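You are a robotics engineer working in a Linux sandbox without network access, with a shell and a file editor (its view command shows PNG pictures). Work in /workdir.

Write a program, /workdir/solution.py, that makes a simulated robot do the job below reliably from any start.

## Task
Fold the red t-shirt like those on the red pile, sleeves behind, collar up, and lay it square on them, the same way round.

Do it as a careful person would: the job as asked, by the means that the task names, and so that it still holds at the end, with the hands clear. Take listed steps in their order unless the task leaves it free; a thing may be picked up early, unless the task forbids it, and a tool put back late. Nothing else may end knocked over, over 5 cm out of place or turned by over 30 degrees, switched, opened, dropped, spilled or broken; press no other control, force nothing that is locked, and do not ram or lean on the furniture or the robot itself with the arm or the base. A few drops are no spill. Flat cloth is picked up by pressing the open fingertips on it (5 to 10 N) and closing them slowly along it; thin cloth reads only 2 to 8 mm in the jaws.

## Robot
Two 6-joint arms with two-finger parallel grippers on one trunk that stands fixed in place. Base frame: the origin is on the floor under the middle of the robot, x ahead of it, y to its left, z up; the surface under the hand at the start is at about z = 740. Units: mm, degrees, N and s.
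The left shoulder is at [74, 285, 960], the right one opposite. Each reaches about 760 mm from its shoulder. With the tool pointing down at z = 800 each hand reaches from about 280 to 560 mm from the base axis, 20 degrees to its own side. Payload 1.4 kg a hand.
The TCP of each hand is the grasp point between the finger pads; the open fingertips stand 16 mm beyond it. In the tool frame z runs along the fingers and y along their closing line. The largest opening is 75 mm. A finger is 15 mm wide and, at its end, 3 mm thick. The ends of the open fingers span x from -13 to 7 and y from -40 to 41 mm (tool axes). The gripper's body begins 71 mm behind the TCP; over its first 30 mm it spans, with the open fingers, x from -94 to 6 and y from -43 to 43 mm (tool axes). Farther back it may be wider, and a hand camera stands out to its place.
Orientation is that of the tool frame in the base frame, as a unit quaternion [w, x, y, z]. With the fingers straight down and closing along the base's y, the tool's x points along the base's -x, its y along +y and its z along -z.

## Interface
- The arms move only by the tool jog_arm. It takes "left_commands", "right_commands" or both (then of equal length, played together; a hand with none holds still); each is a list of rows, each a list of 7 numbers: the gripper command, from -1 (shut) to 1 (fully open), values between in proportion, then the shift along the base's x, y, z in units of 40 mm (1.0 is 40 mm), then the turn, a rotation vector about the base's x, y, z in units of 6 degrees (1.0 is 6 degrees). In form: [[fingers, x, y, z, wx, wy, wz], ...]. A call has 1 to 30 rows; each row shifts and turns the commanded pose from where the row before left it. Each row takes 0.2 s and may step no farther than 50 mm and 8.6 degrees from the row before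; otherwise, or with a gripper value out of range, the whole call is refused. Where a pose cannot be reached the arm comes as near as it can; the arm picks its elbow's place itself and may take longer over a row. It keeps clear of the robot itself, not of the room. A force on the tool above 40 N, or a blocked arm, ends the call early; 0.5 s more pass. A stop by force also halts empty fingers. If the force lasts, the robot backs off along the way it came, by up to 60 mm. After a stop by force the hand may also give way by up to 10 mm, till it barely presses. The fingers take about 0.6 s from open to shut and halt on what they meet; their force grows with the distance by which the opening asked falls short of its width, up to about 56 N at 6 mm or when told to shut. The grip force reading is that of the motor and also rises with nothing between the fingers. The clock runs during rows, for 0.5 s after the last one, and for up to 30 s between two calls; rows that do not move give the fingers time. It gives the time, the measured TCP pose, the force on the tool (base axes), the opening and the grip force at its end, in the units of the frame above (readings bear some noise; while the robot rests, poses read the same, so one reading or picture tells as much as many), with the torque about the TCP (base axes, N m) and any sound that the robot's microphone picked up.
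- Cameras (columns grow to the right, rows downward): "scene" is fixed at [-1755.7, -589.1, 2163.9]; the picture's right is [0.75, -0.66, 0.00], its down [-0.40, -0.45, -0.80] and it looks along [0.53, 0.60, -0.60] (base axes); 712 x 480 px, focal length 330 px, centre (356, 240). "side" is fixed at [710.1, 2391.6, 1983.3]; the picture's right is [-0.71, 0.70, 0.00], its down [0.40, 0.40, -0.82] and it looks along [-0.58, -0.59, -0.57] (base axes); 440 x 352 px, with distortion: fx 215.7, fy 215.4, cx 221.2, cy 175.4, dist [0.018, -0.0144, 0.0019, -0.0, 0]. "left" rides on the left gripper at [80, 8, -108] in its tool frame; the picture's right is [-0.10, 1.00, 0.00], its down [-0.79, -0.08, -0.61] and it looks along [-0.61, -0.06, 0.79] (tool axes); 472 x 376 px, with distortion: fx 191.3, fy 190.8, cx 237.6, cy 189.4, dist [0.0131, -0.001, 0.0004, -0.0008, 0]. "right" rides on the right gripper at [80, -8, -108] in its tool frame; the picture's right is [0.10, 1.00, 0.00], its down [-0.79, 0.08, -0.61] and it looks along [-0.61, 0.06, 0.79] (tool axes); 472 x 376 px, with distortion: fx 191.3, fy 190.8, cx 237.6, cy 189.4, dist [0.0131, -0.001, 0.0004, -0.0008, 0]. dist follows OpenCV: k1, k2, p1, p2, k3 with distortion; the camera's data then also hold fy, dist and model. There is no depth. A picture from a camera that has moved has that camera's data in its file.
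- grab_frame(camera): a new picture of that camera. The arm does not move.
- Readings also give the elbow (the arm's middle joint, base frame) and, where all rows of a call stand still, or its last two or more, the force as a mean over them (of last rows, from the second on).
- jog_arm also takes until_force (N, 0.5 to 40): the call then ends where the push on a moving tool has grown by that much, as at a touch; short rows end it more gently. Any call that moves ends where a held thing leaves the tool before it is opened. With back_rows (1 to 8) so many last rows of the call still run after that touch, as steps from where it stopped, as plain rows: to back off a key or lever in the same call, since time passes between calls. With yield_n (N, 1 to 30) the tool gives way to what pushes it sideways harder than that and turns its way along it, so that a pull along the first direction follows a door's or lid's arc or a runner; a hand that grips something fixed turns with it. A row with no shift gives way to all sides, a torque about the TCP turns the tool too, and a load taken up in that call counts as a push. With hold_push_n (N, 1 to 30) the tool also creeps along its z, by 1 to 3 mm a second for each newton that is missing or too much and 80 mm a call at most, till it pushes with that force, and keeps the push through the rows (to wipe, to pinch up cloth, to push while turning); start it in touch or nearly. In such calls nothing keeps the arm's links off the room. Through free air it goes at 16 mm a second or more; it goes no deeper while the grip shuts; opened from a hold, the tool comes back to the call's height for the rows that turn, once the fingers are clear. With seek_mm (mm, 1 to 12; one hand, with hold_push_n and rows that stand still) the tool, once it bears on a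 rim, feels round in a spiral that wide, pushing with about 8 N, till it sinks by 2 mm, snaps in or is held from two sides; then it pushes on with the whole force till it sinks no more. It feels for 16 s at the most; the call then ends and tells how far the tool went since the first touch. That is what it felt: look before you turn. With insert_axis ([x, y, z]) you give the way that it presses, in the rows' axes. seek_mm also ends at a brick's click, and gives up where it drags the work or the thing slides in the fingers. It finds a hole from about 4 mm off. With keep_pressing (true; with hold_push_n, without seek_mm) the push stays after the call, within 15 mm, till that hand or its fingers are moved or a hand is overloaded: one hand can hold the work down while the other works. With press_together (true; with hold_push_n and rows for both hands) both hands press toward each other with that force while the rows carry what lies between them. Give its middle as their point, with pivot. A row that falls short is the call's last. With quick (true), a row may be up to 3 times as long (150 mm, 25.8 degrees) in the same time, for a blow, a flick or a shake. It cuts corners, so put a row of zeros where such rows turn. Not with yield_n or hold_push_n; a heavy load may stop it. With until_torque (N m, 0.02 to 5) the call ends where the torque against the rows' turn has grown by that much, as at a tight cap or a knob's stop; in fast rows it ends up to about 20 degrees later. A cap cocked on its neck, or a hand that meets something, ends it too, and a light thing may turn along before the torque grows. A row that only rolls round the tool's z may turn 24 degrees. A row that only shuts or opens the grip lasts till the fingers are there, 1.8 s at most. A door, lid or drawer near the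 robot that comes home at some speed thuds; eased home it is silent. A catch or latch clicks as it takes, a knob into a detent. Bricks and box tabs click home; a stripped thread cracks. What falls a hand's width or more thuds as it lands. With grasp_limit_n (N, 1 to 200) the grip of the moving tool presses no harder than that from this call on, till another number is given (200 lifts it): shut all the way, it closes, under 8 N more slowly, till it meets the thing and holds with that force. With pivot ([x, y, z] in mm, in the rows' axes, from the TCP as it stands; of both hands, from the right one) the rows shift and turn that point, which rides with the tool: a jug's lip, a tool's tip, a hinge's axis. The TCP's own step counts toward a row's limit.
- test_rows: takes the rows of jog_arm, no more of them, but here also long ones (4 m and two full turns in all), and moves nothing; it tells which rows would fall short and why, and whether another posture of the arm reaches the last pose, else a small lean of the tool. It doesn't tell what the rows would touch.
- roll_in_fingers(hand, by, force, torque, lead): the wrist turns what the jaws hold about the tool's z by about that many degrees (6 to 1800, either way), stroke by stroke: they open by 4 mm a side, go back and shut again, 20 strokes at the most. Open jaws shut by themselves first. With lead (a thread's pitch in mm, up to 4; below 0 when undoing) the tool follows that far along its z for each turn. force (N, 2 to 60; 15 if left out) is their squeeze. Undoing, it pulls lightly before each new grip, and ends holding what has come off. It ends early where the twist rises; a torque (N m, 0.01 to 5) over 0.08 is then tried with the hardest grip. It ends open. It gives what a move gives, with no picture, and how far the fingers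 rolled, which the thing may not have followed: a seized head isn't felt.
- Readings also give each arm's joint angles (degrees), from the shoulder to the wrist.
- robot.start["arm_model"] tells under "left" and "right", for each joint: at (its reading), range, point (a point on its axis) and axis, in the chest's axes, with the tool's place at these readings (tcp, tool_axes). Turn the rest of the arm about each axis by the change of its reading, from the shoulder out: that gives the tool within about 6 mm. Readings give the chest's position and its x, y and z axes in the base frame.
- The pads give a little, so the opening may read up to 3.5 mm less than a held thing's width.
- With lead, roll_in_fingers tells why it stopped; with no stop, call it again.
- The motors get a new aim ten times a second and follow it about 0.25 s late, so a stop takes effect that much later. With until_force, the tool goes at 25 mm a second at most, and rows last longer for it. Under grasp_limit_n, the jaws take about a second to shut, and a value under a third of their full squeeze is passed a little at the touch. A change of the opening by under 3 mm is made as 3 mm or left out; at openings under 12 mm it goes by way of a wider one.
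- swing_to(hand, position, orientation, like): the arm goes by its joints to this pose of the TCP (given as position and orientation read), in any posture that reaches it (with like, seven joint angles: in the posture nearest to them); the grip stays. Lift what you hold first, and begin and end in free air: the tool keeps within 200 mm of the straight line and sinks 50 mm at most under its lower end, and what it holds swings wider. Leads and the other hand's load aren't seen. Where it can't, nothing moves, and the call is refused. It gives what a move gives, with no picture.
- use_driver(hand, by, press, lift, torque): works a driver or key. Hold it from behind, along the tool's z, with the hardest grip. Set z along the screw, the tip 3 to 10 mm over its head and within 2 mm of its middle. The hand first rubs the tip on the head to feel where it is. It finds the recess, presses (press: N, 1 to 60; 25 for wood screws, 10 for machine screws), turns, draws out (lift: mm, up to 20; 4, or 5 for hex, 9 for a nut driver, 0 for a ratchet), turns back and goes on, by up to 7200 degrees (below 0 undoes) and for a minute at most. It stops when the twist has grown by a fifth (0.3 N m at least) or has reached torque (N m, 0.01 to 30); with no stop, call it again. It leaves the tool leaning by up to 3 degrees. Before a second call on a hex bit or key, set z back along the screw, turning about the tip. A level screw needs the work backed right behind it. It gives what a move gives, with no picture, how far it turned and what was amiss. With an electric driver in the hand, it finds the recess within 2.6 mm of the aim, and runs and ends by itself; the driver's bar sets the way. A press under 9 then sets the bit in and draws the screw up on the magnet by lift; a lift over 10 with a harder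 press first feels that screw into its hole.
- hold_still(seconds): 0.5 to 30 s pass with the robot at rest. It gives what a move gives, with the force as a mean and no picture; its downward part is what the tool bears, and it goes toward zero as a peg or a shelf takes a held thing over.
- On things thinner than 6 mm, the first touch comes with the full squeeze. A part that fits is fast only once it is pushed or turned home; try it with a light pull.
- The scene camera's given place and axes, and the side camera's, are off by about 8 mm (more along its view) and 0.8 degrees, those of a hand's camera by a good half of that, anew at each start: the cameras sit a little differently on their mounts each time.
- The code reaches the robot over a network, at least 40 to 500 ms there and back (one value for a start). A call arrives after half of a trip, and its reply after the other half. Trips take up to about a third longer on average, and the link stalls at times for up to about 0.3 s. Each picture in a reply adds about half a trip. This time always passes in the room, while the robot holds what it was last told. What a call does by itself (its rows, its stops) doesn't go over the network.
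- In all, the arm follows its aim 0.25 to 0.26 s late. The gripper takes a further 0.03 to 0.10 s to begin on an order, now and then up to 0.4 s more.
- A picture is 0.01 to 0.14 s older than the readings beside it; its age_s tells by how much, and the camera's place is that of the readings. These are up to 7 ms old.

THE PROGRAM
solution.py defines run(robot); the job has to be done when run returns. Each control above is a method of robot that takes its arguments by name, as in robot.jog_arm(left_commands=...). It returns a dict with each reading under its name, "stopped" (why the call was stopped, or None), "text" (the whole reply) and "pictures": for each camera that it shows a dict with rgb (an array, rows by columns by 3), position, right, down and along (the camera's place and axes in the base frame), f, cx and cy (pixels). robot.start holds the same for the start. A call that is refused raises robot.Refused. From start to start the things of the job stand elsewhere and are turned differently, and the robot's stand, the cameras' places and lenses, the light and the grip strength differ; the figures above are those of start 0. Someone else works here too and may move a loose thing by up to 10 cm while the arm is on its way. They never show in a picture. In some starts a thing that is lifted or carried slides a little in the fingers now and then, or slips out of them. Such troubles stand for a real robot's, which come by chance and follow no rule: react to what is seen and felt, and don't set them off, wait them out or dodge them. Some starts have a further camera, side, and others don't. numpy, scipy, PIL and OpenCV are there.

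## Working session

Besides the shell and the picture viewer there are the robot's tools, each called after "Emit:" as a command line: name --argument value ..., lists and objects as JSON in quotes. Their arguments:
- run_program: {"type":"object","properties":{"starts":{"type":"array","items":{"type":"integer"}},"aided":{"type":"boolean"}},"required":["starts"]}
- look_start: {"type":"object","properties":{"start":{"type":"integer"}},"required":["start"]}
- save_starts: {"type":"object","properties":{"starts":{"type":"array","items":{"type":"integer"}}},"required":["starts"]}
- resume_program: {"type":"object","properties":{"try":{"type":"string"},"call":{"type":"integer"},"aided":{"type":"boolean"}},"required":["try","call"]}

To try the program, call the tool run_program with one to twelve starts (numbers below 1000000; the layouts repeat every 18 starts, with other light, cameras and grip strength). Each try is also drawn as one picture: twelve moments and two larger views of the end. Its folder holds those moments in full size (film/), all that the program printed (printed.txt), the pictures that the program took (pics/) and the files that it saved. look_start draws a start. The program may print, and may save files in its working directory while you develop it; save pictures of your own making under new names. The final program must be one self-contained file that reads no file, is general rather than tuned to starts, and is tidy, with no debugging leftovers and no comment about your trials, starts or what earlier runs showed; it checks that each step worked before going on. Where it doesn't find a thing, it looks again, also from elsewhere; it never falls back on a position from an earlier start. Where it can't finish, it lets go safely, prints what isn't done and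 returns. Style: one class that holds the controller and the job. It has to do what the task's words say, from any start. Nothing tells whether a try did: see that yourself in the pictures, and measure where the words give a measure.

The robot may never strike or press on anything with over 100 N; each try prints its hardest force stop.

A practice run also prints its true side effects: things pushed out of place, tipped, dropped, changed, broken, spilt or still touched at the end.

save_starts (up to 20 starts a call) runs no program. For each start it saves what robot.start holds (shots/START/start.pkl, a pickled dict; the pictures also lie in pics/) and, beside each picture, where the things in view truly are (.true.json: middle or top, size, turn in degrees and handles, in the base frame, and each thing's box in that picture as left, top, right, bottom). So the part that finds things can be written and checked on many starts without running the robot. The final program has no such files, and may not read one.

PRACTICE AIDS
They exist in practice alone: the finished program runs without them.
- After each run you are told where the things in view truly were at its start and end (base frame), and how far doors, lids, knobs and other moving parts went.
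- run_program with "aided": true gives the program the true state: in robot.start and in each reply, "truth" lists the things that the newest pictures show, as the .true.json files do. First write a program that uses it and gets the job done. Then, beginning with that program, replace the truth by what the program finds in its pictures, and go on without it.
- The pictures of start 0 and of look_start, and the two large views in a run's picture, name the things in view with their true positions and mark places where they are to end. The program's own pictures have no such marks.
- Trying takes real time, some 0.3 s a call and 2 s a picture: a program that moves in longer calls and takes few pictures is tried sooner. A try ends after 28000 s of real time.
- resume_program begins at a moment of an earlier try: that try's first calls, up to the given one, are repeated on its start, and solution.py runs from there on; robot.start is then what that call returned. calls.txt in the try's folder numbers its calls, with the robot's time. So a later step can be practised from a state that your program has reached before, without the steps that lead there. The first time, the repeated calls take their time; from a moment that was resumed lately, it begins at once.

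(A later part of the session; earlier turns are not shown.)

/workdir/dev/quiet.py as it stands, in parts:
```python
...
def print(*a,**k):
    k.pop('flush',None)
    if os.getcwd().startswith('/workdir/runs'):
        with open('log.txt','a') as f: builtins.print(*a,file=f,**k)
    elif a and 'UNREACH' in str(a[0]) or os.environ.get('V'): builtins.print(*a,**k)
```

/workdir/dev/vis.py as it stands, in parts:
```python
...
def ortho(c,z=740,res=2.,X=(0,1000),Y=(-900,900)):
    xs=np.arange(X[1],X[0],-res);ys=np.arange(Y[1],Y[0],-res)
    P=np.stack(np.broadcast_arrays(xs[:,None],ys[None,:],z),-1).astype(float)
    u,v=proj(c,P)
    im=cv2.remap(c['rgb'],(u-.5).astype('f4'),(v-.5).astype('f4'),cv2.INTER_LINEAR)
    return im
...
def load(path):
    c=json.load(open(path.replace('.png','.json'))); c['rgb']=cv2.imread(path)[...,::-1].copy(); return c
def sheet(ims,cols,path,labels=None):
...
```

View /workdir/v/a.png

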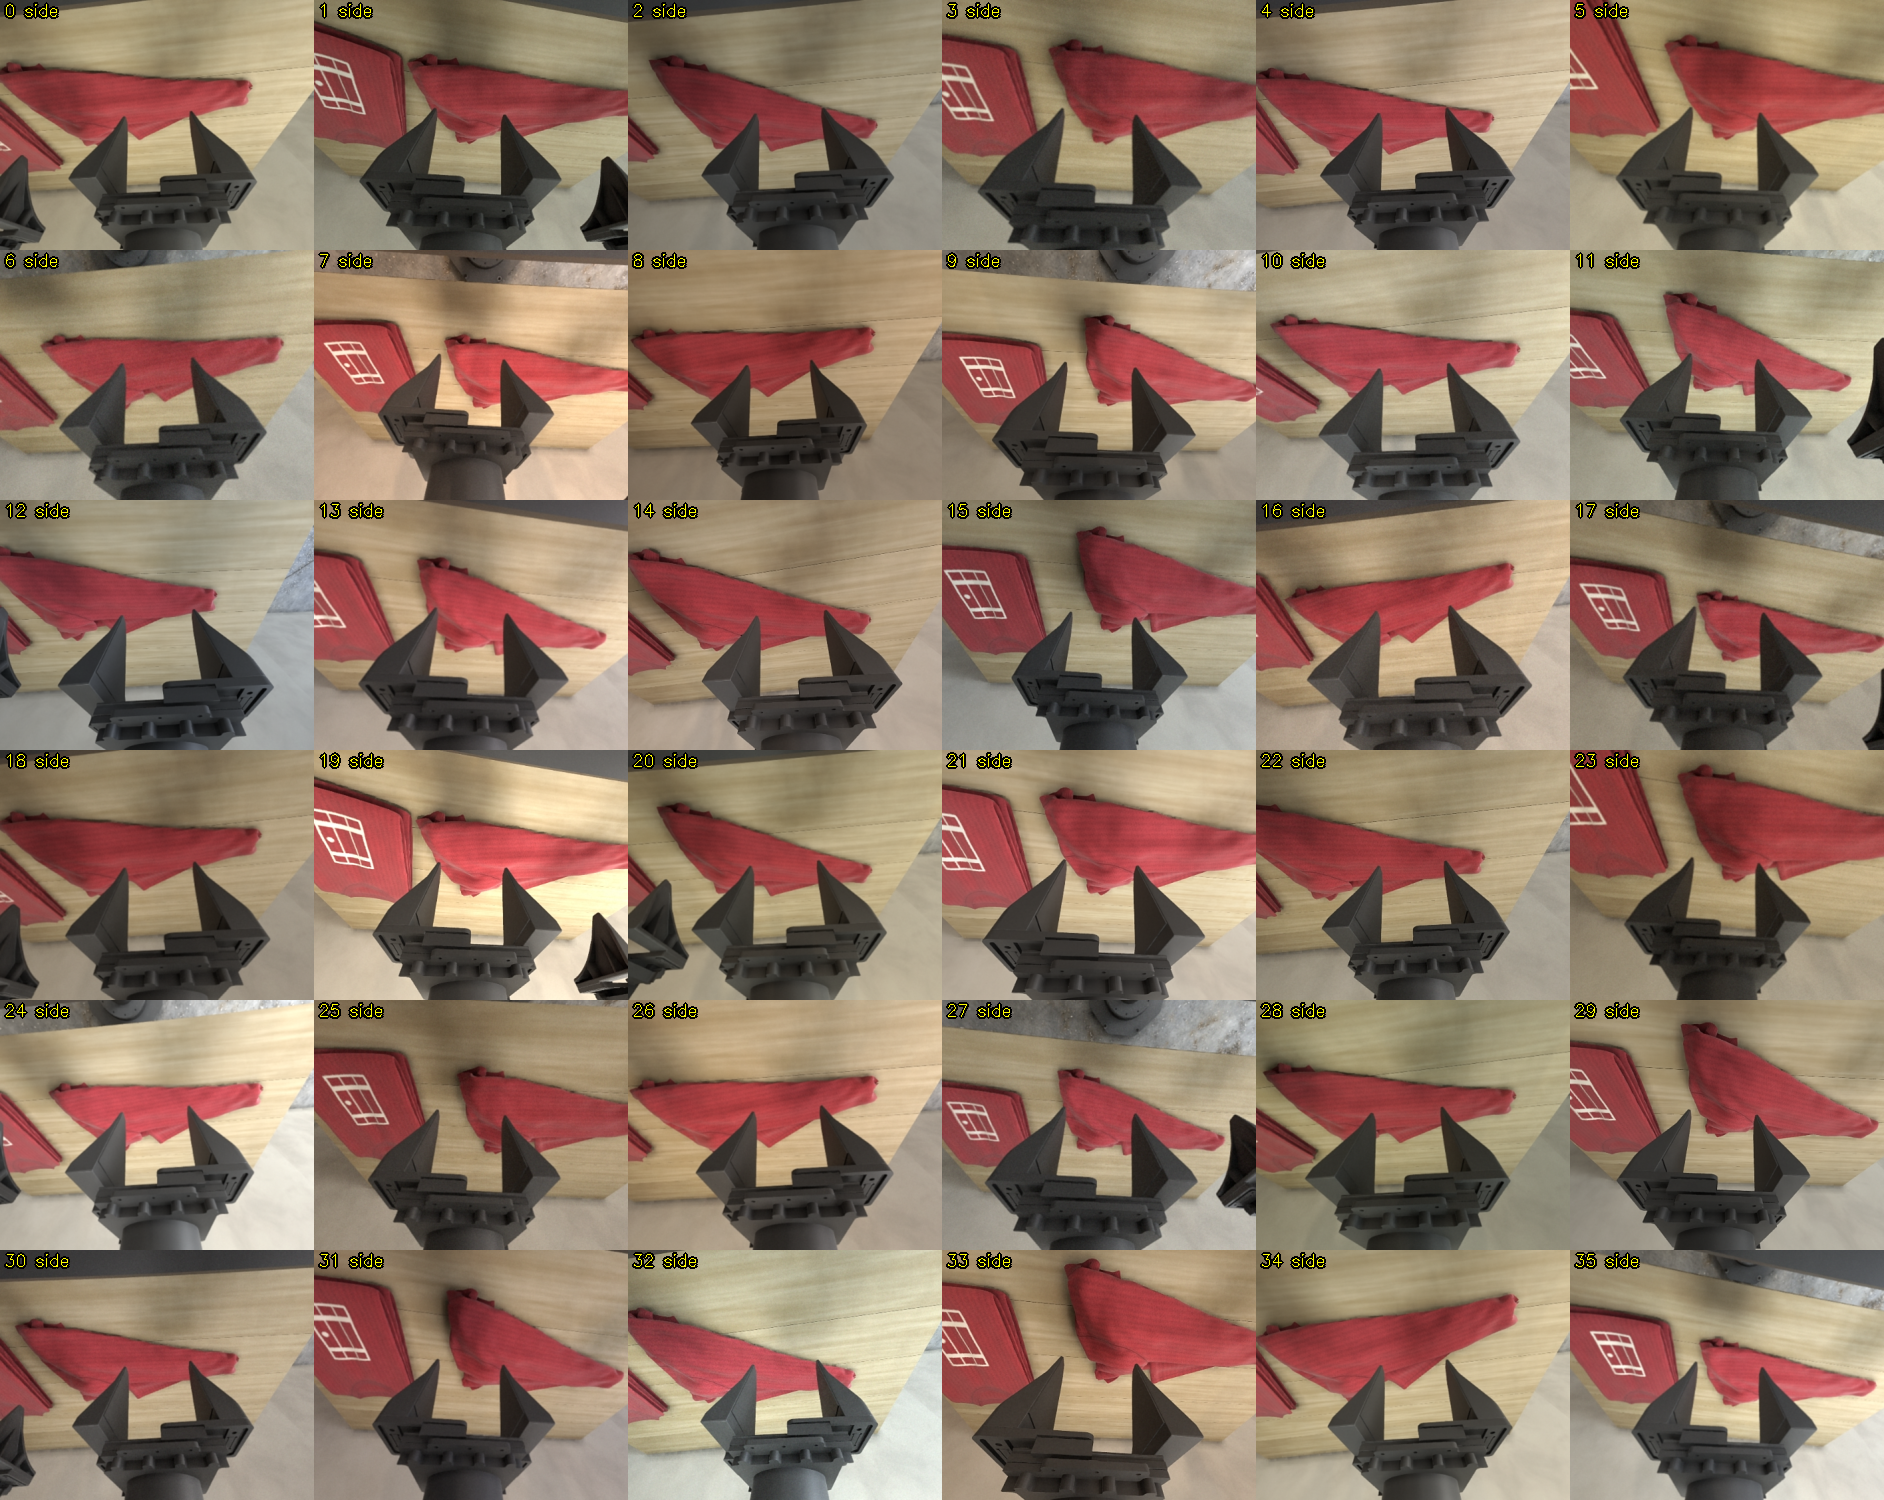

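```bash
cd /workdir; grep -h -A1 'NOTE\|SHORT' runs/016*/log.txt | cut -c1-300; cd dev; python - <<'E'
from vis import *
m,out=pickle.load(open('/workdir/runs/016_start9/cal.pkl','rb'))
print({k:v for k,v in out[0][1].items() if k!='rgb'})
sheet([cv2.resize(o[1]['rgb'],(314,250),interpolation=cv2.INTER_AREA) for o in out],6,'/workdir/v/a.png',[f'{i} {o[0]}' for i,o in enumerate(out)])
# repeatability of the same pose
for s in (3,9,12,7):
  m,out=pickle.load(open(f'/workdir/runs/016_start{s}/cal.pkl','rb'))
  for h in (0,1):
    r=[]
    for j in (4,8,28):
        a,b=out[h][1],out[j+h][1]
        ga,gb=[cv2.cvtColor(ortho(c,res=2,X=(200,600),Y=(-300,450)),cv2.COLOR_RGB2GRAY).astype('f4') for c in (a,b)]
        mk=((ga>0)&(gb>0)).astype('u1'); mk=cv2.erode(mk,np.ones((15,15)))
        _,W=cv2.findTransformECC(ga,gb,np.eye(2,3,dtype='f4'),cv2.MOTION_EUCLIDEAN,(3,50,1e-5),mk,5)
        r.append(((W@[187,100,1]-[187,100])*2).round(1).tolist()+[round(np.degrees(W[1,0]),2)])
    print(s,h,r)
E
```

```text
{'position': array([ 178.6,  285.6, 1149.1]), 'right': array([0.0884, 0.9959, 0.0191]), 'down': array([ 0.6329, -0.071 ,  0.771 ]), 'along': array([ 0.7692, -0.056 , -0.6365]), 'f': 191.3, 'cx': 237.6, 'cy': 189.4, 'fy': 190.8, 'dist': array([ 0.0131, -0.001 ,  0.0004, -0.0008,  0.    ]), 'model': 'radial', 'age_s': 0.099}
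3 0 [[-0.2, 0.2, np.float32(0.2)], [1.0, 0.9, np.float32(0.19)], [0.9, -0.1, np.float32(0.11)]]
3 1 [[0.9, -1.7, np.float32(0.15)], [0.3, -0.0, np.float32(0.11)], [-0.3, -0.5, np.float32(-0.02)]]
9 0 [[1.9, 0.5, np.float32(0.17)], [1.7, 0.4, np.float32(0.2)], [1.4, -0.1, np.float32(0.07)]]
9 1 [[0.9, -1.5, np.float32(0.21)], [-0.7, 0.5, np.float32(-0.02)], [0.0, -0.4, np.float32(0.07)]]
12 0 [[1.2, -0.2, np.float32(0.21)], [0.4, 0.4, np.float32(0.23)], [0.8, -0.1, np.float32(-0.03)]]
12 1 [[-0.7, -0.4, np.float32(-0.04)], [0.2, 0.1, np.float32(-0.04)], [-1.0, 0.1, np.float32(-0.15)]]
7 0 [[0.9, 1.0, np.float32(0.2)], [2.1, -0.1, np.float32(0.07)], [0.9, 0.5, np.float32(0.09)]]
7 1 [[-2.4, -0.7, np.float32(-0.28)], [-1.8, 1.0, np.float32(-0.22)], [-3.5, 0.9, np.float32(-0.35)]]
```

View /workdir/v/a.png

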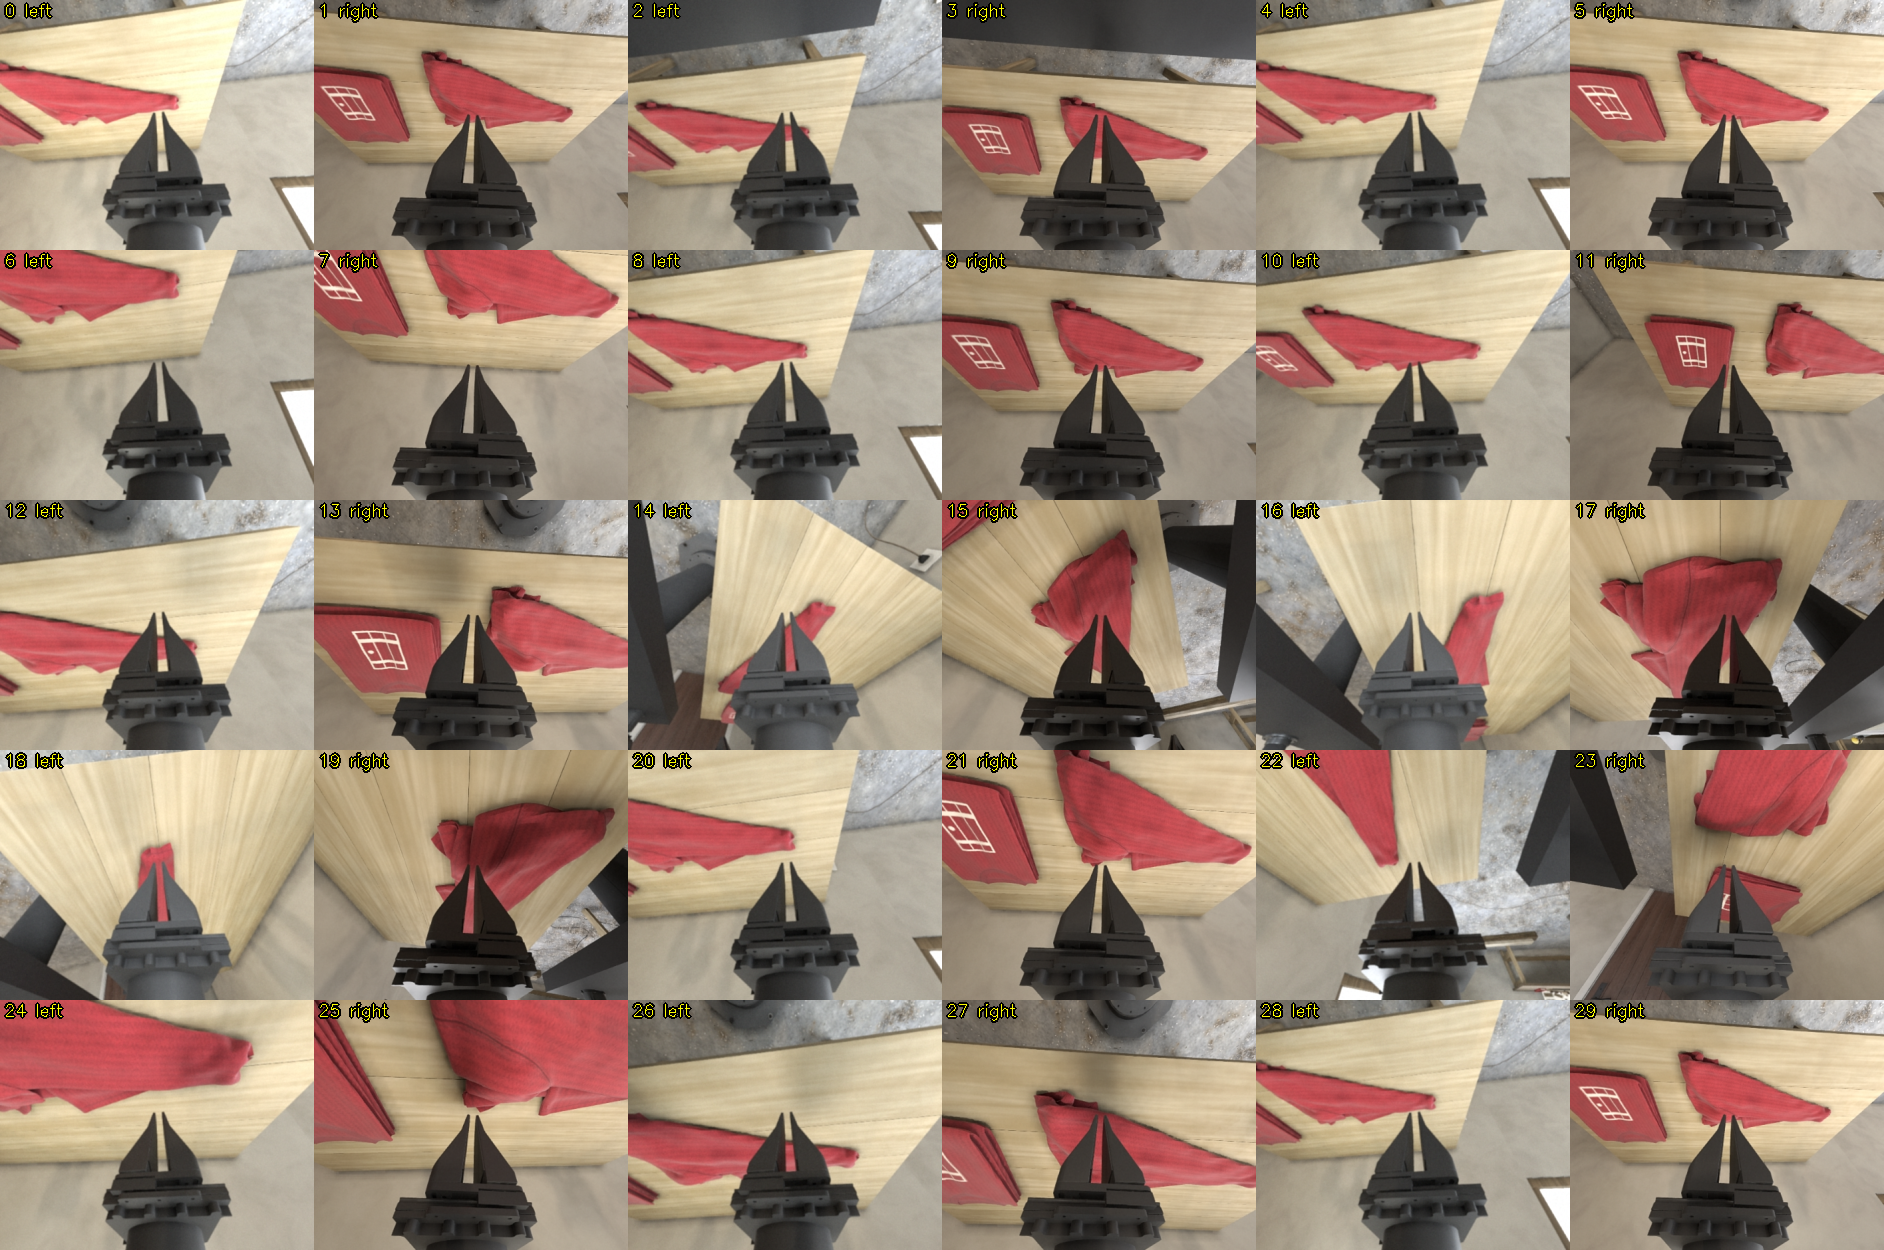

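```bash
cd /workdir; ls; ls dev; wc -l dev/*.py; cat dev/kin.py; cat dev/ctl.py
```

```text
dev
mk
pics
runs
shots
solution.py
start0
v
ctl.py
e.py
e13.py
exp1.py
fake.py
kin.py
last.py
lib.py
looks.py
model.py
ov.py
quiet.py
show.py
vis.py
   93 dev/ctl.py
   26 dev/e.py
   26 dev/e13.py
   31 dev/exp1.py
   40 dev/fake.py
   45 dev/kin.py
   10 dev/last.py
   49 dev/lib.py
   14 dev/looks.py
    1 dev/model.py
   10 dev/ov.py
    6 dev/quiet.py
   16 dev/show.py
   33 dev/vis.py
  400 total
import time,pickle,os
import numpy as np
from scipy.spatial.transform import Rotation as Rot
np.set_printoptions(precision=1,suppress=True,linewidth=160)
H=('left','right'); A=lambda x:np.array(x,float); Z=A([0,0,1.])
def rotm(axis,a):
    x,y,z=axis; c,s=np.cos(a),np.sin(a); C=1-c
    return np.array([[c+x*x*C,x*y*C-z*s,x*z*C+y*s],[y*x*C+z*s,c+y*y*C,y*z*C-x*s],[z*x*C-y*s,z*y*C+x*s,c+z*z*C]])
def rvec(R): return Rot.from_matrix(R).as_rotvec()
def rmat(v):
    a=np.linalg.norm(v); return rotm(v/a,a) if a>1e-9 else np.eye(3)
def cross(a,b): return np.stack([a[:,1]*b[:,2]-a[:,2]*b[:,1],a[:,2]*b[:,0]-a[:,0]*b[:,2],a[:,0]*b[:,1]-a[:,1]*b[:,0]],1)
class Arm:
    K=[0,1,3,4,5,6]
    def __init__(s,m,chest=A([0,0,960])):
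        k=s.K
        s.at=np.radians(np.array(m['at'])[k]); r=np.array(m['range'])[k]+[4,-4]; r[2,0]=30; s.rng=np.radians(r)
        s.pt=np.array(m['point'])[k]+chest; a=np.array(m['axis'])[k]; s.ax=a/np.linalg.norm(a,axis=1)[:,None]
        s.tcp=np.array(m['tcp'])+chest; s.R0=Rot.from_matrix(np.array(m['tool_axes']).T).as_matrix()
    def fk(s,q,full=False):
        R=np.eye(3);t=np.zeros(3);P=[];Ax=[]
        for i in range(6):
            P.append(R@s.pt[i]+t);Ax.append(R@s.ax[i])
            Ri=rotm(s.ax[i],q[i]-s.at[i]); t=t+R@(s.pt[i]-Ri@s.pt[i]); R=R@Ri
        p=R@s.tcp+t; Rt=R@s.R0
        return (p,Rt,np.array(P),np.array(Ax)) if full else (p,Rt)
    def ik(s,p,R,q=None,it=30,w=10):
        q=np.clip(s.at if q is None else q,*s.rng.T)
        for _ in range(it):
            pp,RR,P,Ax=s.fk(q,True)
            e=np.r_[p-pp,w*rvec(R@RR.T)]
            J=np.vstack([cross(Ax,pp-P).T,w*Ax.T]); free=np.ones(6,bool); d=np.zeros(6)
            for _ in range(4):
                Jf=J[:,free]; d[free]=np.linalg.solve(Jf.T@Jf+(20+30*np.linalg.norm(e[:3]))*np.eye(free.sum()),Jf.T@(e-J[:,~free]@d[~free]))
                c=np.clip(q+d,*s.rng.T)-q; hit=np.abs(c-d)>1e-9; d=c
                if not hit.any(): break
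                free&=~hit
            q=q+d*min(1,0.4/max(np.abs(d).max(),1e-9))
            if np.abs(d).max()<1e-3: break
        return (q,*s.fk(q))
DOWN=np.diag([-1.,1,-1])
def tool(yaw=0,pitch=0,head=None):
    head=yaw if head is None else head
    h=np.radians(head)
    return rotm([-np.sin(h),np.cos(h),0],-np.radians(pitch))@rotm([0,0,1],np.radians(yaw))@DOWN
def quat2R(q): return Rot.from_quat([q[1],q[2],q[3],q[0]]).as_matrix()
BASE={'left':np.array([60,300.]),'right':np.array([60,-300.])}
def head(h,p): return np.degrees(np.arctan2(p[1]-BASE[h][1],p[0]-BASE[h][0]))
class Short(Exception): pass
class C:
    def __init__(s,robot):
        s.r=robot; s.last=robot.start
        if 'left_position' not in s.last: s.last=robot.hold_still(seconds=0.5)
        s.arm={h:Arm(MODEL[h]) for h in H}
        s.g={h:(s.last[h+'_gripper_width']/37.5-1 if s.last[h+'_gripper_width']>12 else -1) for h in H}
        s.sync()
    def sync(s):
        s.cmd={h:s.pose(h) for h in H}; s.q={h:np.radians(A(s.last[h+'_joint angles'])[Arm.K]) for h in H}
    def pose(s,h): return np.array(s.last[h+'_position']),quat2R(s.last[h+'_orientation'])
    def jog(s,tag='',**kw):
        t0=time.time(); s.last=s.r.jog_arm(**kw); L=s.last
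        print(tag,'rt',round(time.time()-t0),'t',L['time'],L['stopped'] or '',*[f"{h[0]} {A(L[h+'_position']).round()} e{(s.pose(h)[0]-s.cmd[h][0]).round()} F{A(L[h+'_force']).round()} w{L[h+'_gripper_width']} g{L[h+'_grasp_force']}".replace('. ',' ').replace('.]',']') for h in H if h+'_commands' in kw],flush=True)
        extra=[l for l in L['text'].split('\n') if not l.startswith(('time','left_','right_','chest','left joints','right joints'))]
        if extra or L['stopped']:
            print('   NOTE',extra,L['left_joint angles'],L['right_joint angles'],flush=True)
            if L['stopped'] or 'reach' in L['text']: s.sync(); raise Short()
    def orient(s,h,p,R):
        if R is None: return s.cmd[h][1]
        if isinstance(R,tuple): return tool(head(h,p) if R[0] is None else R[0],R[1],head(h,p))
        if np.isscalar(R): return tool(R,0)
        return R
    def plan(s,pts,step=45,turn=8):
        hs=[h for h in H if any(h in t for t in pts)]; rows={h:[] for h in hs}; s.trace=[]
        for t in pts:
            n=t.get('n',1);d={}
            for h in hs:
                p,R,*g=t.get(h,s.cmd[h]); p=s.cmd[h][0] if p is None else A(p)
                q,p1,R1=s.arm[h].ik(p,s.orient(h,p,R),s.q[h]) if h in t else (s.q[h],*s.cmd[h])
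                if np.linalg.norm(p1-p)>3: print('   UNREACHABLE',h,p,p1)
                p0,R0=s.cmd[h]; d[h]=(p0,R0,p1-p0,rvec(R1@R0.T),s.g[h],g[0] if g else s.g[h]); s.g[h]=d[h][5]
                n=max(n,int(np.ceil(max(np.linalg.norm(p1-p0)/t.get('step',step),np.degrees(np.linalg.norm(d[h][3]))/turn)-1e-6)))
            while 1:
                out={};qs={};tr={}
                for h,(p0,R0,dp,dr,g0,g1) in d.items():
                    q=s.q[h];pp,RR=p0,R0;out[h]=[];tr[h]=[]
                    for i in range(1,n+1):
                        if h in t: q,p,R=s.arm[h].ik(p0+dp*i/n,rmat(dr*i/n)@R0,q)
                        else: p,R=pp,RR
                        p=p+[0,0,0.3*(-1)**i*(g0!=g1)]
                        out[h].append([float(np.clip(g0+(g1-g0)*i/n,-1,1)),*((p-pp)/40),*(np.degrees(rvec(R@RR.T))/6)]); pp,RR=p,R; tr[h].append(q)
                    qs[h]=(q,pp,RR)
                o=np.vstack(list(out.values()))
                if np.linalg.norm(o[:,4:],axis=1).max()*6<turn+.5 and np.linalg.norm(o[:,1:4],axis=1).max()*40<t.get('step',step)+4 or n>80: break
                n+=1
            for h in hs: rows[h]+=out[h]; s.q[h]=qs[h][0]; s.cmd[h]=qs[h][1:]
            s.trace+=[{h:(tr[h][i] if h in tr else s.q[h]) for h in H} for i in range(n)]
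        return rows
    def path(s,pts,step=45,turn=8,tag='go',**opt):
        rows=s.plan(pts,step,turn); N=len(next(iter(rows.values())))
        for k in range(0,N,30): s.jog(tag,**{h+'_commands':rows[h][k:k+30] for h in rows},**opt)
    def go(s,step=45,turn=8,**t): s.path([t],step,turn)
    def level(s,h,p,yaw,pitch=0):
        best=None
        hd=head(h,p); yaw=hd if yaw is None else yaw
        for k in np.arange(0,1.01,.25):
            for pit in np.arange(pitch,80,5):
                R=tool(yaw+k*(hd-yaw),pit); tip=p-16*R[:,2]+7*np.sin(np.radians(pit))*Z
                cost=pit+k*abs(hd-yaw)*.7
                if best and cost>=best[0]: break
                if np.hypot(*(p[:2]-BASE[h]))>500+pit*4.2: continue
                q,p1,R1=s.arm[h].ik(tip-14*Z,R,s.q[h])
                if np.linalg.norm(p1-tip+14*Z)<1 and np.linalg.norm(rvec(R1@R.T))<.02: best=(cost,tip,R); break
        return best[1:]
    def pinch(s,w=45,press=14,z=740,look=False,**t):
        g=w/37.5-1; T={h:s.level(h,A([p[0],p[1],z]),*(R if isinstance(R,tuple) else (R,))) for h,(p,R) in t.items()}
        s.path([{h:(p+70*Z,R,g) for h,(p,R) in T.items()}],tag='above')
        if look: s.grab(*T)
        s.path([{h:(p+8*Z,R) for h,(p,R) in T.items()}|{'step':35},{h:(p-press*Z,R) for h,(p,R) in T.items()}|{'n':2},{'n':1},{h:(p-press*Z,R,-1) for h,(p,R) in T.items()}|{'n':6},{'n':2}],tag='pinch')
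    def release(s,*hs,up=80,w=30):
        s.path([{h:(*s.cmd[h],w/37.5-1) for h in hs},{'n':2},{h:(s.cmd[h][0]+up*Z,None) for h in hs}],tag='release')
    def grab(s,*cs):
        for c in cs: r=s.r.grab_frame(camera=c)
        for t in r.get('truth',[]):
            if t['name']=='red t-shirt': s.T=t; print('   truth',str([t['own_corners'],t['neck'],t['lies_open'],t['top_z'],t['corners']]).replace('.0','').replace(',',''),flush=True)
            else: s.P=t if t['centre'][2]>760 else getattr(s,'P',None)
        return r
    def survey(s,y=50):
        s.go(left=([215,y+170,1040],tool(0,8),1),right=([215,y-170,1040],tool(0,8),1)); s.grab('left','right')
        s.go(left=([370,y+200,1090],tool(0,25),1),right=([370,y-200,1090],tool(0,25),1)); s.grab('left','right','scene')
def hang(c):
    c.grab('scene'); k=A(c.T['own_corners']); ax=k[0]-A(c.T['centre']); ax[2]=0; ax/=np.linalg.norm(ax)
    a=k[0]-18*ax+[-5,0,0]; b=k[1]+[-12,5,0]
    c.pinch(left=(a,70),right=(b,None),w=50)
    c.path([dict(left=(a+[0,-20,150],40),right=(b+[-40,-40,150],30)),dict(left=([420,230,1050],0),right=([420,-130,1050],0)),bar([380,80,1450],0,405,(0,100))])
    c.grab('scene')
def bar(cen,ang,w=405,R=0,**kw):
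    u=A([-np.sin(np.radians(ang)),np.cos(np.radians(ang)),0]); cen=A(cen)
    return {h:(cen+sg*u*w/2,R) for h,sg in zip(H,(1,-1))}|kw
```

```bash
cd /workdir; cat dev/lib.py; cat dev/e13.py; cat dev/e.py; cat dev/vis.py; cat dev/quiet.py; cat mk
```

```text
def hang(c):
    c.grab('scene'); k=A(c.T['own_corners']); ax=k[0]-A(c.T['centre']); ax[2]=0; ax/=np.linalg.norm(ax)
    a=k[0]-18*ax+[-5,0,0]; b=k[1]+[-12,5,0]
    c.pinch(left=(a,70),right=(b,None),w=50)
    c.path([dict(left=(a+[0,-20,150],40),right=(b+[-40,-40,150],30)),dict(left=([420,230,1050],0),right=([420,-130,1050],0)),bar([380,80,1450],0,405,(None,100))])
def bar(cen,ang,w=405,R=0,**kw):
    u=A([-np.sin(np.radians(ang)),np.cos(np.radians(ang)),0]); cen=A(cen)
    return {h:(cen+sg*u*w/2,R) for h,sg in zip(H,(1,-1))}|kw
def taut(c,cen,w,R,ang=0):
    u=A([-np.sin(np.radians(ang)),np.cos(np.radians(ang)),0])
    for k in range(9):
        c.path([bar(cen,ang,w+k*14,R=R)],tag='spread')
        if (c.pose('left')[0]-c.cmd['left'][0]-c.pose('right')[0]+c.cmd['right'][0])@u<-11: break
    return (c.pose('left')[0]-c.pose('right')[0])@u

START=int(os.getcwd().split('start')[-1].split('_')[0]) if 'start' in os.getcwd() else int(os.environ.get('S',0))
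def run(robot):
    try: job(C(robot))
    except Short: print('SHORT')
def first(c):
    hang(c)
    x0=240
    c.path([bar([x0,80,1450],0,R=(None,100),step=30),{'n':2},bar([x0+5,80,1400],0,R=(None,90),step=25),bar([x0+120,80,1300],0,R=(None,80),step=35),bar([x0+280,80,1180],0,R=(None,70),step=35),bar([700,80,1080],0,R=(None,60),step=35)])
    c.path([dict(left=(None,None,0.2)),{'n':2},dict(left=([560,300,1130],(0,50)),right=([680,-200,1060],(0,60))),dict(left=([270,80,1040],(-20,10),1))])
def stretch(c,P,w0,ax=A([0,1,0]),step=14):
    for k in range(9):
        c.path([P(w0+k*step)],tag='spread')
        if (c.pose('left')[0]-c.cmd['left'][0]-c.pose('right')[0]+c.cmd['right'][0])@ax<-11: break
    return (c.pose('left')[0]-c.pose('right')[0])@ax
def second(c,yr0):
    c.grab('left')
    nk=A(c.T['neck']) if c.T['lies_open']>.4 else A([230,110,742]); s=nk+[52,-192,0]
    c.pinch(left=(s,0),w=40,look=True)
    def P(x,z,w,pit,**kw): return dict(left=([x,w+yr0,z],(-90,pit)),right=([x,yr0,z],(-75,pit)))|kw
    c.path([dict(left=(s+[30,40,150],-20)),dict(left=([380,200,1100],(-60,40)),right=([480,-220,1150],(-37,55))),P(330,1290,550,65)])
    w=stretch(c,lambda w:P(330,1290,w,65),580)
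    c.path([P(235,1290,w,60,step=30),{'n':3},P(235,1205,w,50,step=25),P(340,1110,w,40,step=35),P(560,910,w,35,step=35),P(690,795,w,40,step=35),P(690,772,w,40)])
    letgo(c)
def letgo(c,w=24):
    c.path([{h:(*c.cmd[h],w/37.5-1) for h in H},{'n':2},{h:(c.cmd[h][0]-30*c.cmd[h][1][:,2],None) for h in H}|{'step':20},{h:(c.cmd[h][0]-30*c.cmd[h][1][:,2]+70*Z,None) for h in H}],tag='release')
def look(c,y=90):
    c.go(left=([300,y+150,1075],tool(0,8),.2),right=([300,y-150,1075],tool(0,8),.2)); c.grab('left','right')
def frame(c,side):
    nk=A(c.T['neck']); k=A(c.T['own_corners'])
    if 'start' not in os.getcwd(): nk=A([{-1:520,1:400,0:400}[side],440,742]); k=A([[nk[0]-222,-210,742],[nk[0]+222,-210,742]])
    d=nk-(k[0] if side<0 else k[1] if side>0 else (k[0]+k[1])/2); a=np.arctan2(d[1],d[0])-side*np.arcsin(222/np.hypot(*d[:2]))
    u=A([np.cos(a),np.sin(a),0]); v=A([u[1],-u[0],0]); nk[2]=740
    print('   frame',nk,np.degrees(a),np.hypot(*d[:2]))
    return nk,u,v,d@u
def job(c):
    c.grab('scene'); p=getattr(c,'P',None) or {'centre':[0,-450],'yaw':-90}; a=np.radians(p['yaw']+90); yr0=max(-250,p['centre'][1]+143*np.cos(a)+186*abs(np.sin(a))+50)
    first(c); second(c,yr0); look(c,yr0+320)
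    # near fold
    nk,u,v,L=frame(c,-1); sh=nk-140*v-40*u; hm=nk-140*v-(L-16)*u
    c.pinch(left=(sh,90),right=(hm,90),w=40,look=True)
    def P(x,z,w,pit,**kw): return dict(left=([x,w+yr0,z],(90,pit)),right=([x,yr0,z],(90,pit)))|kw
    w=L-56
    c.path([P(sh[0]+40,900,w-10,10),P(600,1230,w-10,70)])
    w=stretch(c,lambda w:P(600,1230,w,70),w,step=10); c.grab('scene')
    c.path([P(635,1200,w,70,step=25),P(635,1125,w,60,step=25),P(420,915,w,35,step=35),P(290,785,w,28,step=30),P(265,767,w,28,step=15)])
    letgo(c); look(c,yr0+320)
    # far fold
    nk,u,v,L=frame(c,1); sh=nk+140*v-40*u; hm=nk+140*v-(L-16)*u
    c.pinch(left=(sh,90),right=(hm,90),w=40,look=True)
    def Q(dx,z,pit,e=6,**kw): return dict(left=(sh+dx*v+e*u+(z-740)*Z,(90,pit)),right=(hm+dx*v-e*u+(z-740)*Z,(90,pit)))|kw
    c.path([Q(-30,860,10,0),Q(-120,970,10),Q(-205,1010,10),{'n':2}]); c.grab('scene')
    c.path([Q(-200,975,10,step=25),Q(-30,800,0,step=30),Q(0,768,0,step=15)])
    letgo(c); look(c,yr0+320)
    # length fold
    nk,u,v,L=frame(c,0); m=nk-345*u
    c.pinch(left=(m-120*v,(0,20)),right=(m+122*v,0),w=40,look=True)
    c.path([dict(left=(m-122*v+200*Z,(0,30)),right=(m+122*v+200*Z,(0,25))),bar([m[0]+20,m[1],1140],75,244,(-15,50)),bar([520,30,1150],35,244,(-55,60)),bar([610,30,1150],0,244,(-90,70))])
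    w=stretch(c,lambda w:bar([610,30,1150],0,w,(-90,70)),246,step=8); c.grab('scene','side')
    c.path([bar([610,30,1110],0,w,(-90,65),step=25),bar([420,30,915],0,w,(-90,35),step=35),bar([290,30,790],0,w,(-90,28),step=30),bar([265,30,772],0,w,(-90,28),step=15)])
    letgo(c); look(c,30); c.grab('scene')
def job(c):
    out=[]
    def shot():
        c.last=c.r.hold_still(seconds=0.5) if 'start' in os.getcwd() else c.last
        for h in H:
            r=c.r.grab_frame(camera=h)
            if r['pictures']: out.append((h,r['pictures'][h],c.last[h+'_joint angles'],c.last[h+'_position'],c.last[h+'_orientation'],r['truth']))
    def both(x,yl,yr,z,yaw,pit,g=-.8,radial=False):
        R=lambda sg:(sg*yaw,pit) if radial else tool(sg*yaw,pit)
        c.go(left=([x,yl,z],R(1),g),right=([x,yr,z],R(-1),g)); shot()
    both(280,280,-120,1065,0,8)
    both(215,280,-120,1020,0,0)
    both(280,280,-120,1065,0,8)
    both(400,280,-120,1110,0,28)
    both(280,280,-120,1065,0,8)
    both(280,130,-400,1065,0,8)
    both(300,250,-300,900,0,0)
    both(400,380,-200,950,-60,0)
    both(400,380,-200,860,-90,0)
    both(520,380,-200,900,-90,10,radial=True)
    both(400,330,-150,1020,0,10)
    both(400,200,-200,980,80,5)
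    both(520,200,-200,880,0,15,radial=True)
    both(300,170,-130,860,0,0)
    both(280,280,-120,1065,0,8)
    pickle.dump((c.r.start['arm_model'],out),open('cal.pkl' if 'start' in os.getcwd() else '/tmp/cal.pkl','wb'))
import numpy as np,cv2,pickle,json,glob,os
def proj(c,P):
    d=P-np.array(c['position']); x=d@np.array(c['right']);y=d@np.array(c['down']);z=d@np.array(c['along'])
    bad=z<1; z=np.where(bad,1,z); x=x/z;y=y/z
    k=c.get('dist',[0]*5); r2=np.minimum(x*x+y*y,4); f=1+k[0]*r2+k[1]*r2*r2+k[4]*r2**3
    xd=x*f+2*k[2]*x*y+k[3]*(r2+2*x*x); yd=y*f+k[2]*(r2+2*y*y)+2*k[3]*x*y
    u=c['cx']+c['f']*xd; v=c['cy']+c.get('fy',c['f'])*yd
    return np.where(bad,-1e4,u),np.where(bad,-1e4,v)
def ortho(c,z=740,res=2.,X=(0,1000),Y=(-900,900)):
    xs=np.arange(X[1],X[0],-res);ys=np.arange(Y[1],Y[0],-res)
    P=np.stack(np.broadcast_arrays(xs[:,None],ys[None,:],z),-1).astype(float)
    u,v=proj(c,P)
    im=cv2.remap(c['rgb'],(u-.5).astype('f4'),(v-.5).astype('f4'),cv2.INTER_LINEAR)
    return im
def grid(im,res=2.,X=(0,1000),Y=(-900,900)):
    im=im.copy()
    for x in range(int(np.ceil(X[0]/100)*100),X[1],100):
        for y in range(int(np.ceil(Y[0]/100)*100),Y[1],100):
            p=(int((Y[1]-y)/res),int((X[1]-x)/res)); cv2.circle(im,p,1 if y else 2,(0,0,255),-1)
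            if y==0: cv2.putText(im,str(x),p,0,.3,(0,0,255))
            if x==int(np.ceil(X[0]/100)*100)+100: cv2.putText(im,str(y),p,0,.3,(0,0,255))
    return im
def load(path):
    c=json.load(open(path.replace('.png','.json'))); c['rgb']=cv2.imread(path)[...,::-1].copy(); return c
def sheet(ims,cols,path,labels=None):
    h=max(i.shape[0] for i in ims);w=max(i.shape[1] for i in ims); rows=-(-len(ims)//cols)
    g=np.zeros((rows*h,cols*w,3),'u1')
    for k,i in enumerate(ims):
        if i.ndim==2: i=np.dstack([i]*3)
        i=np.ascontiguousarray(i).copy()
        if labels: cv2.putText(i,str(labels[k]),(4,16),0,.55,(0,0,0),3);cv2.putText(i,str(labels[k]),(4,16),0,.55,(255,255,0),1)
        g[k//cols*h:k//cols*h+i.shape[0],k%cols*w:k%cols*w+i.shape[1]]=i
    cv2.imwrite(path,g[...,::-1])
import builtins
def print(*a,**k):
    k.pop('flush',None)
    if os.getcwd().startswith('/workdir/runs'):
        with open('log.txt','a') as f: builtins.print(*a,file=f,**k)
    elif a and 'UNREACH' in str(a[0]) or os.environ.get('V'): builtins.print(*a,**k)
cd /workdir; cat dev/kin.py dev/model.py dev/quiet.py dev/ctl.py dev/lib.py dev/e.py > solution.py; date
```

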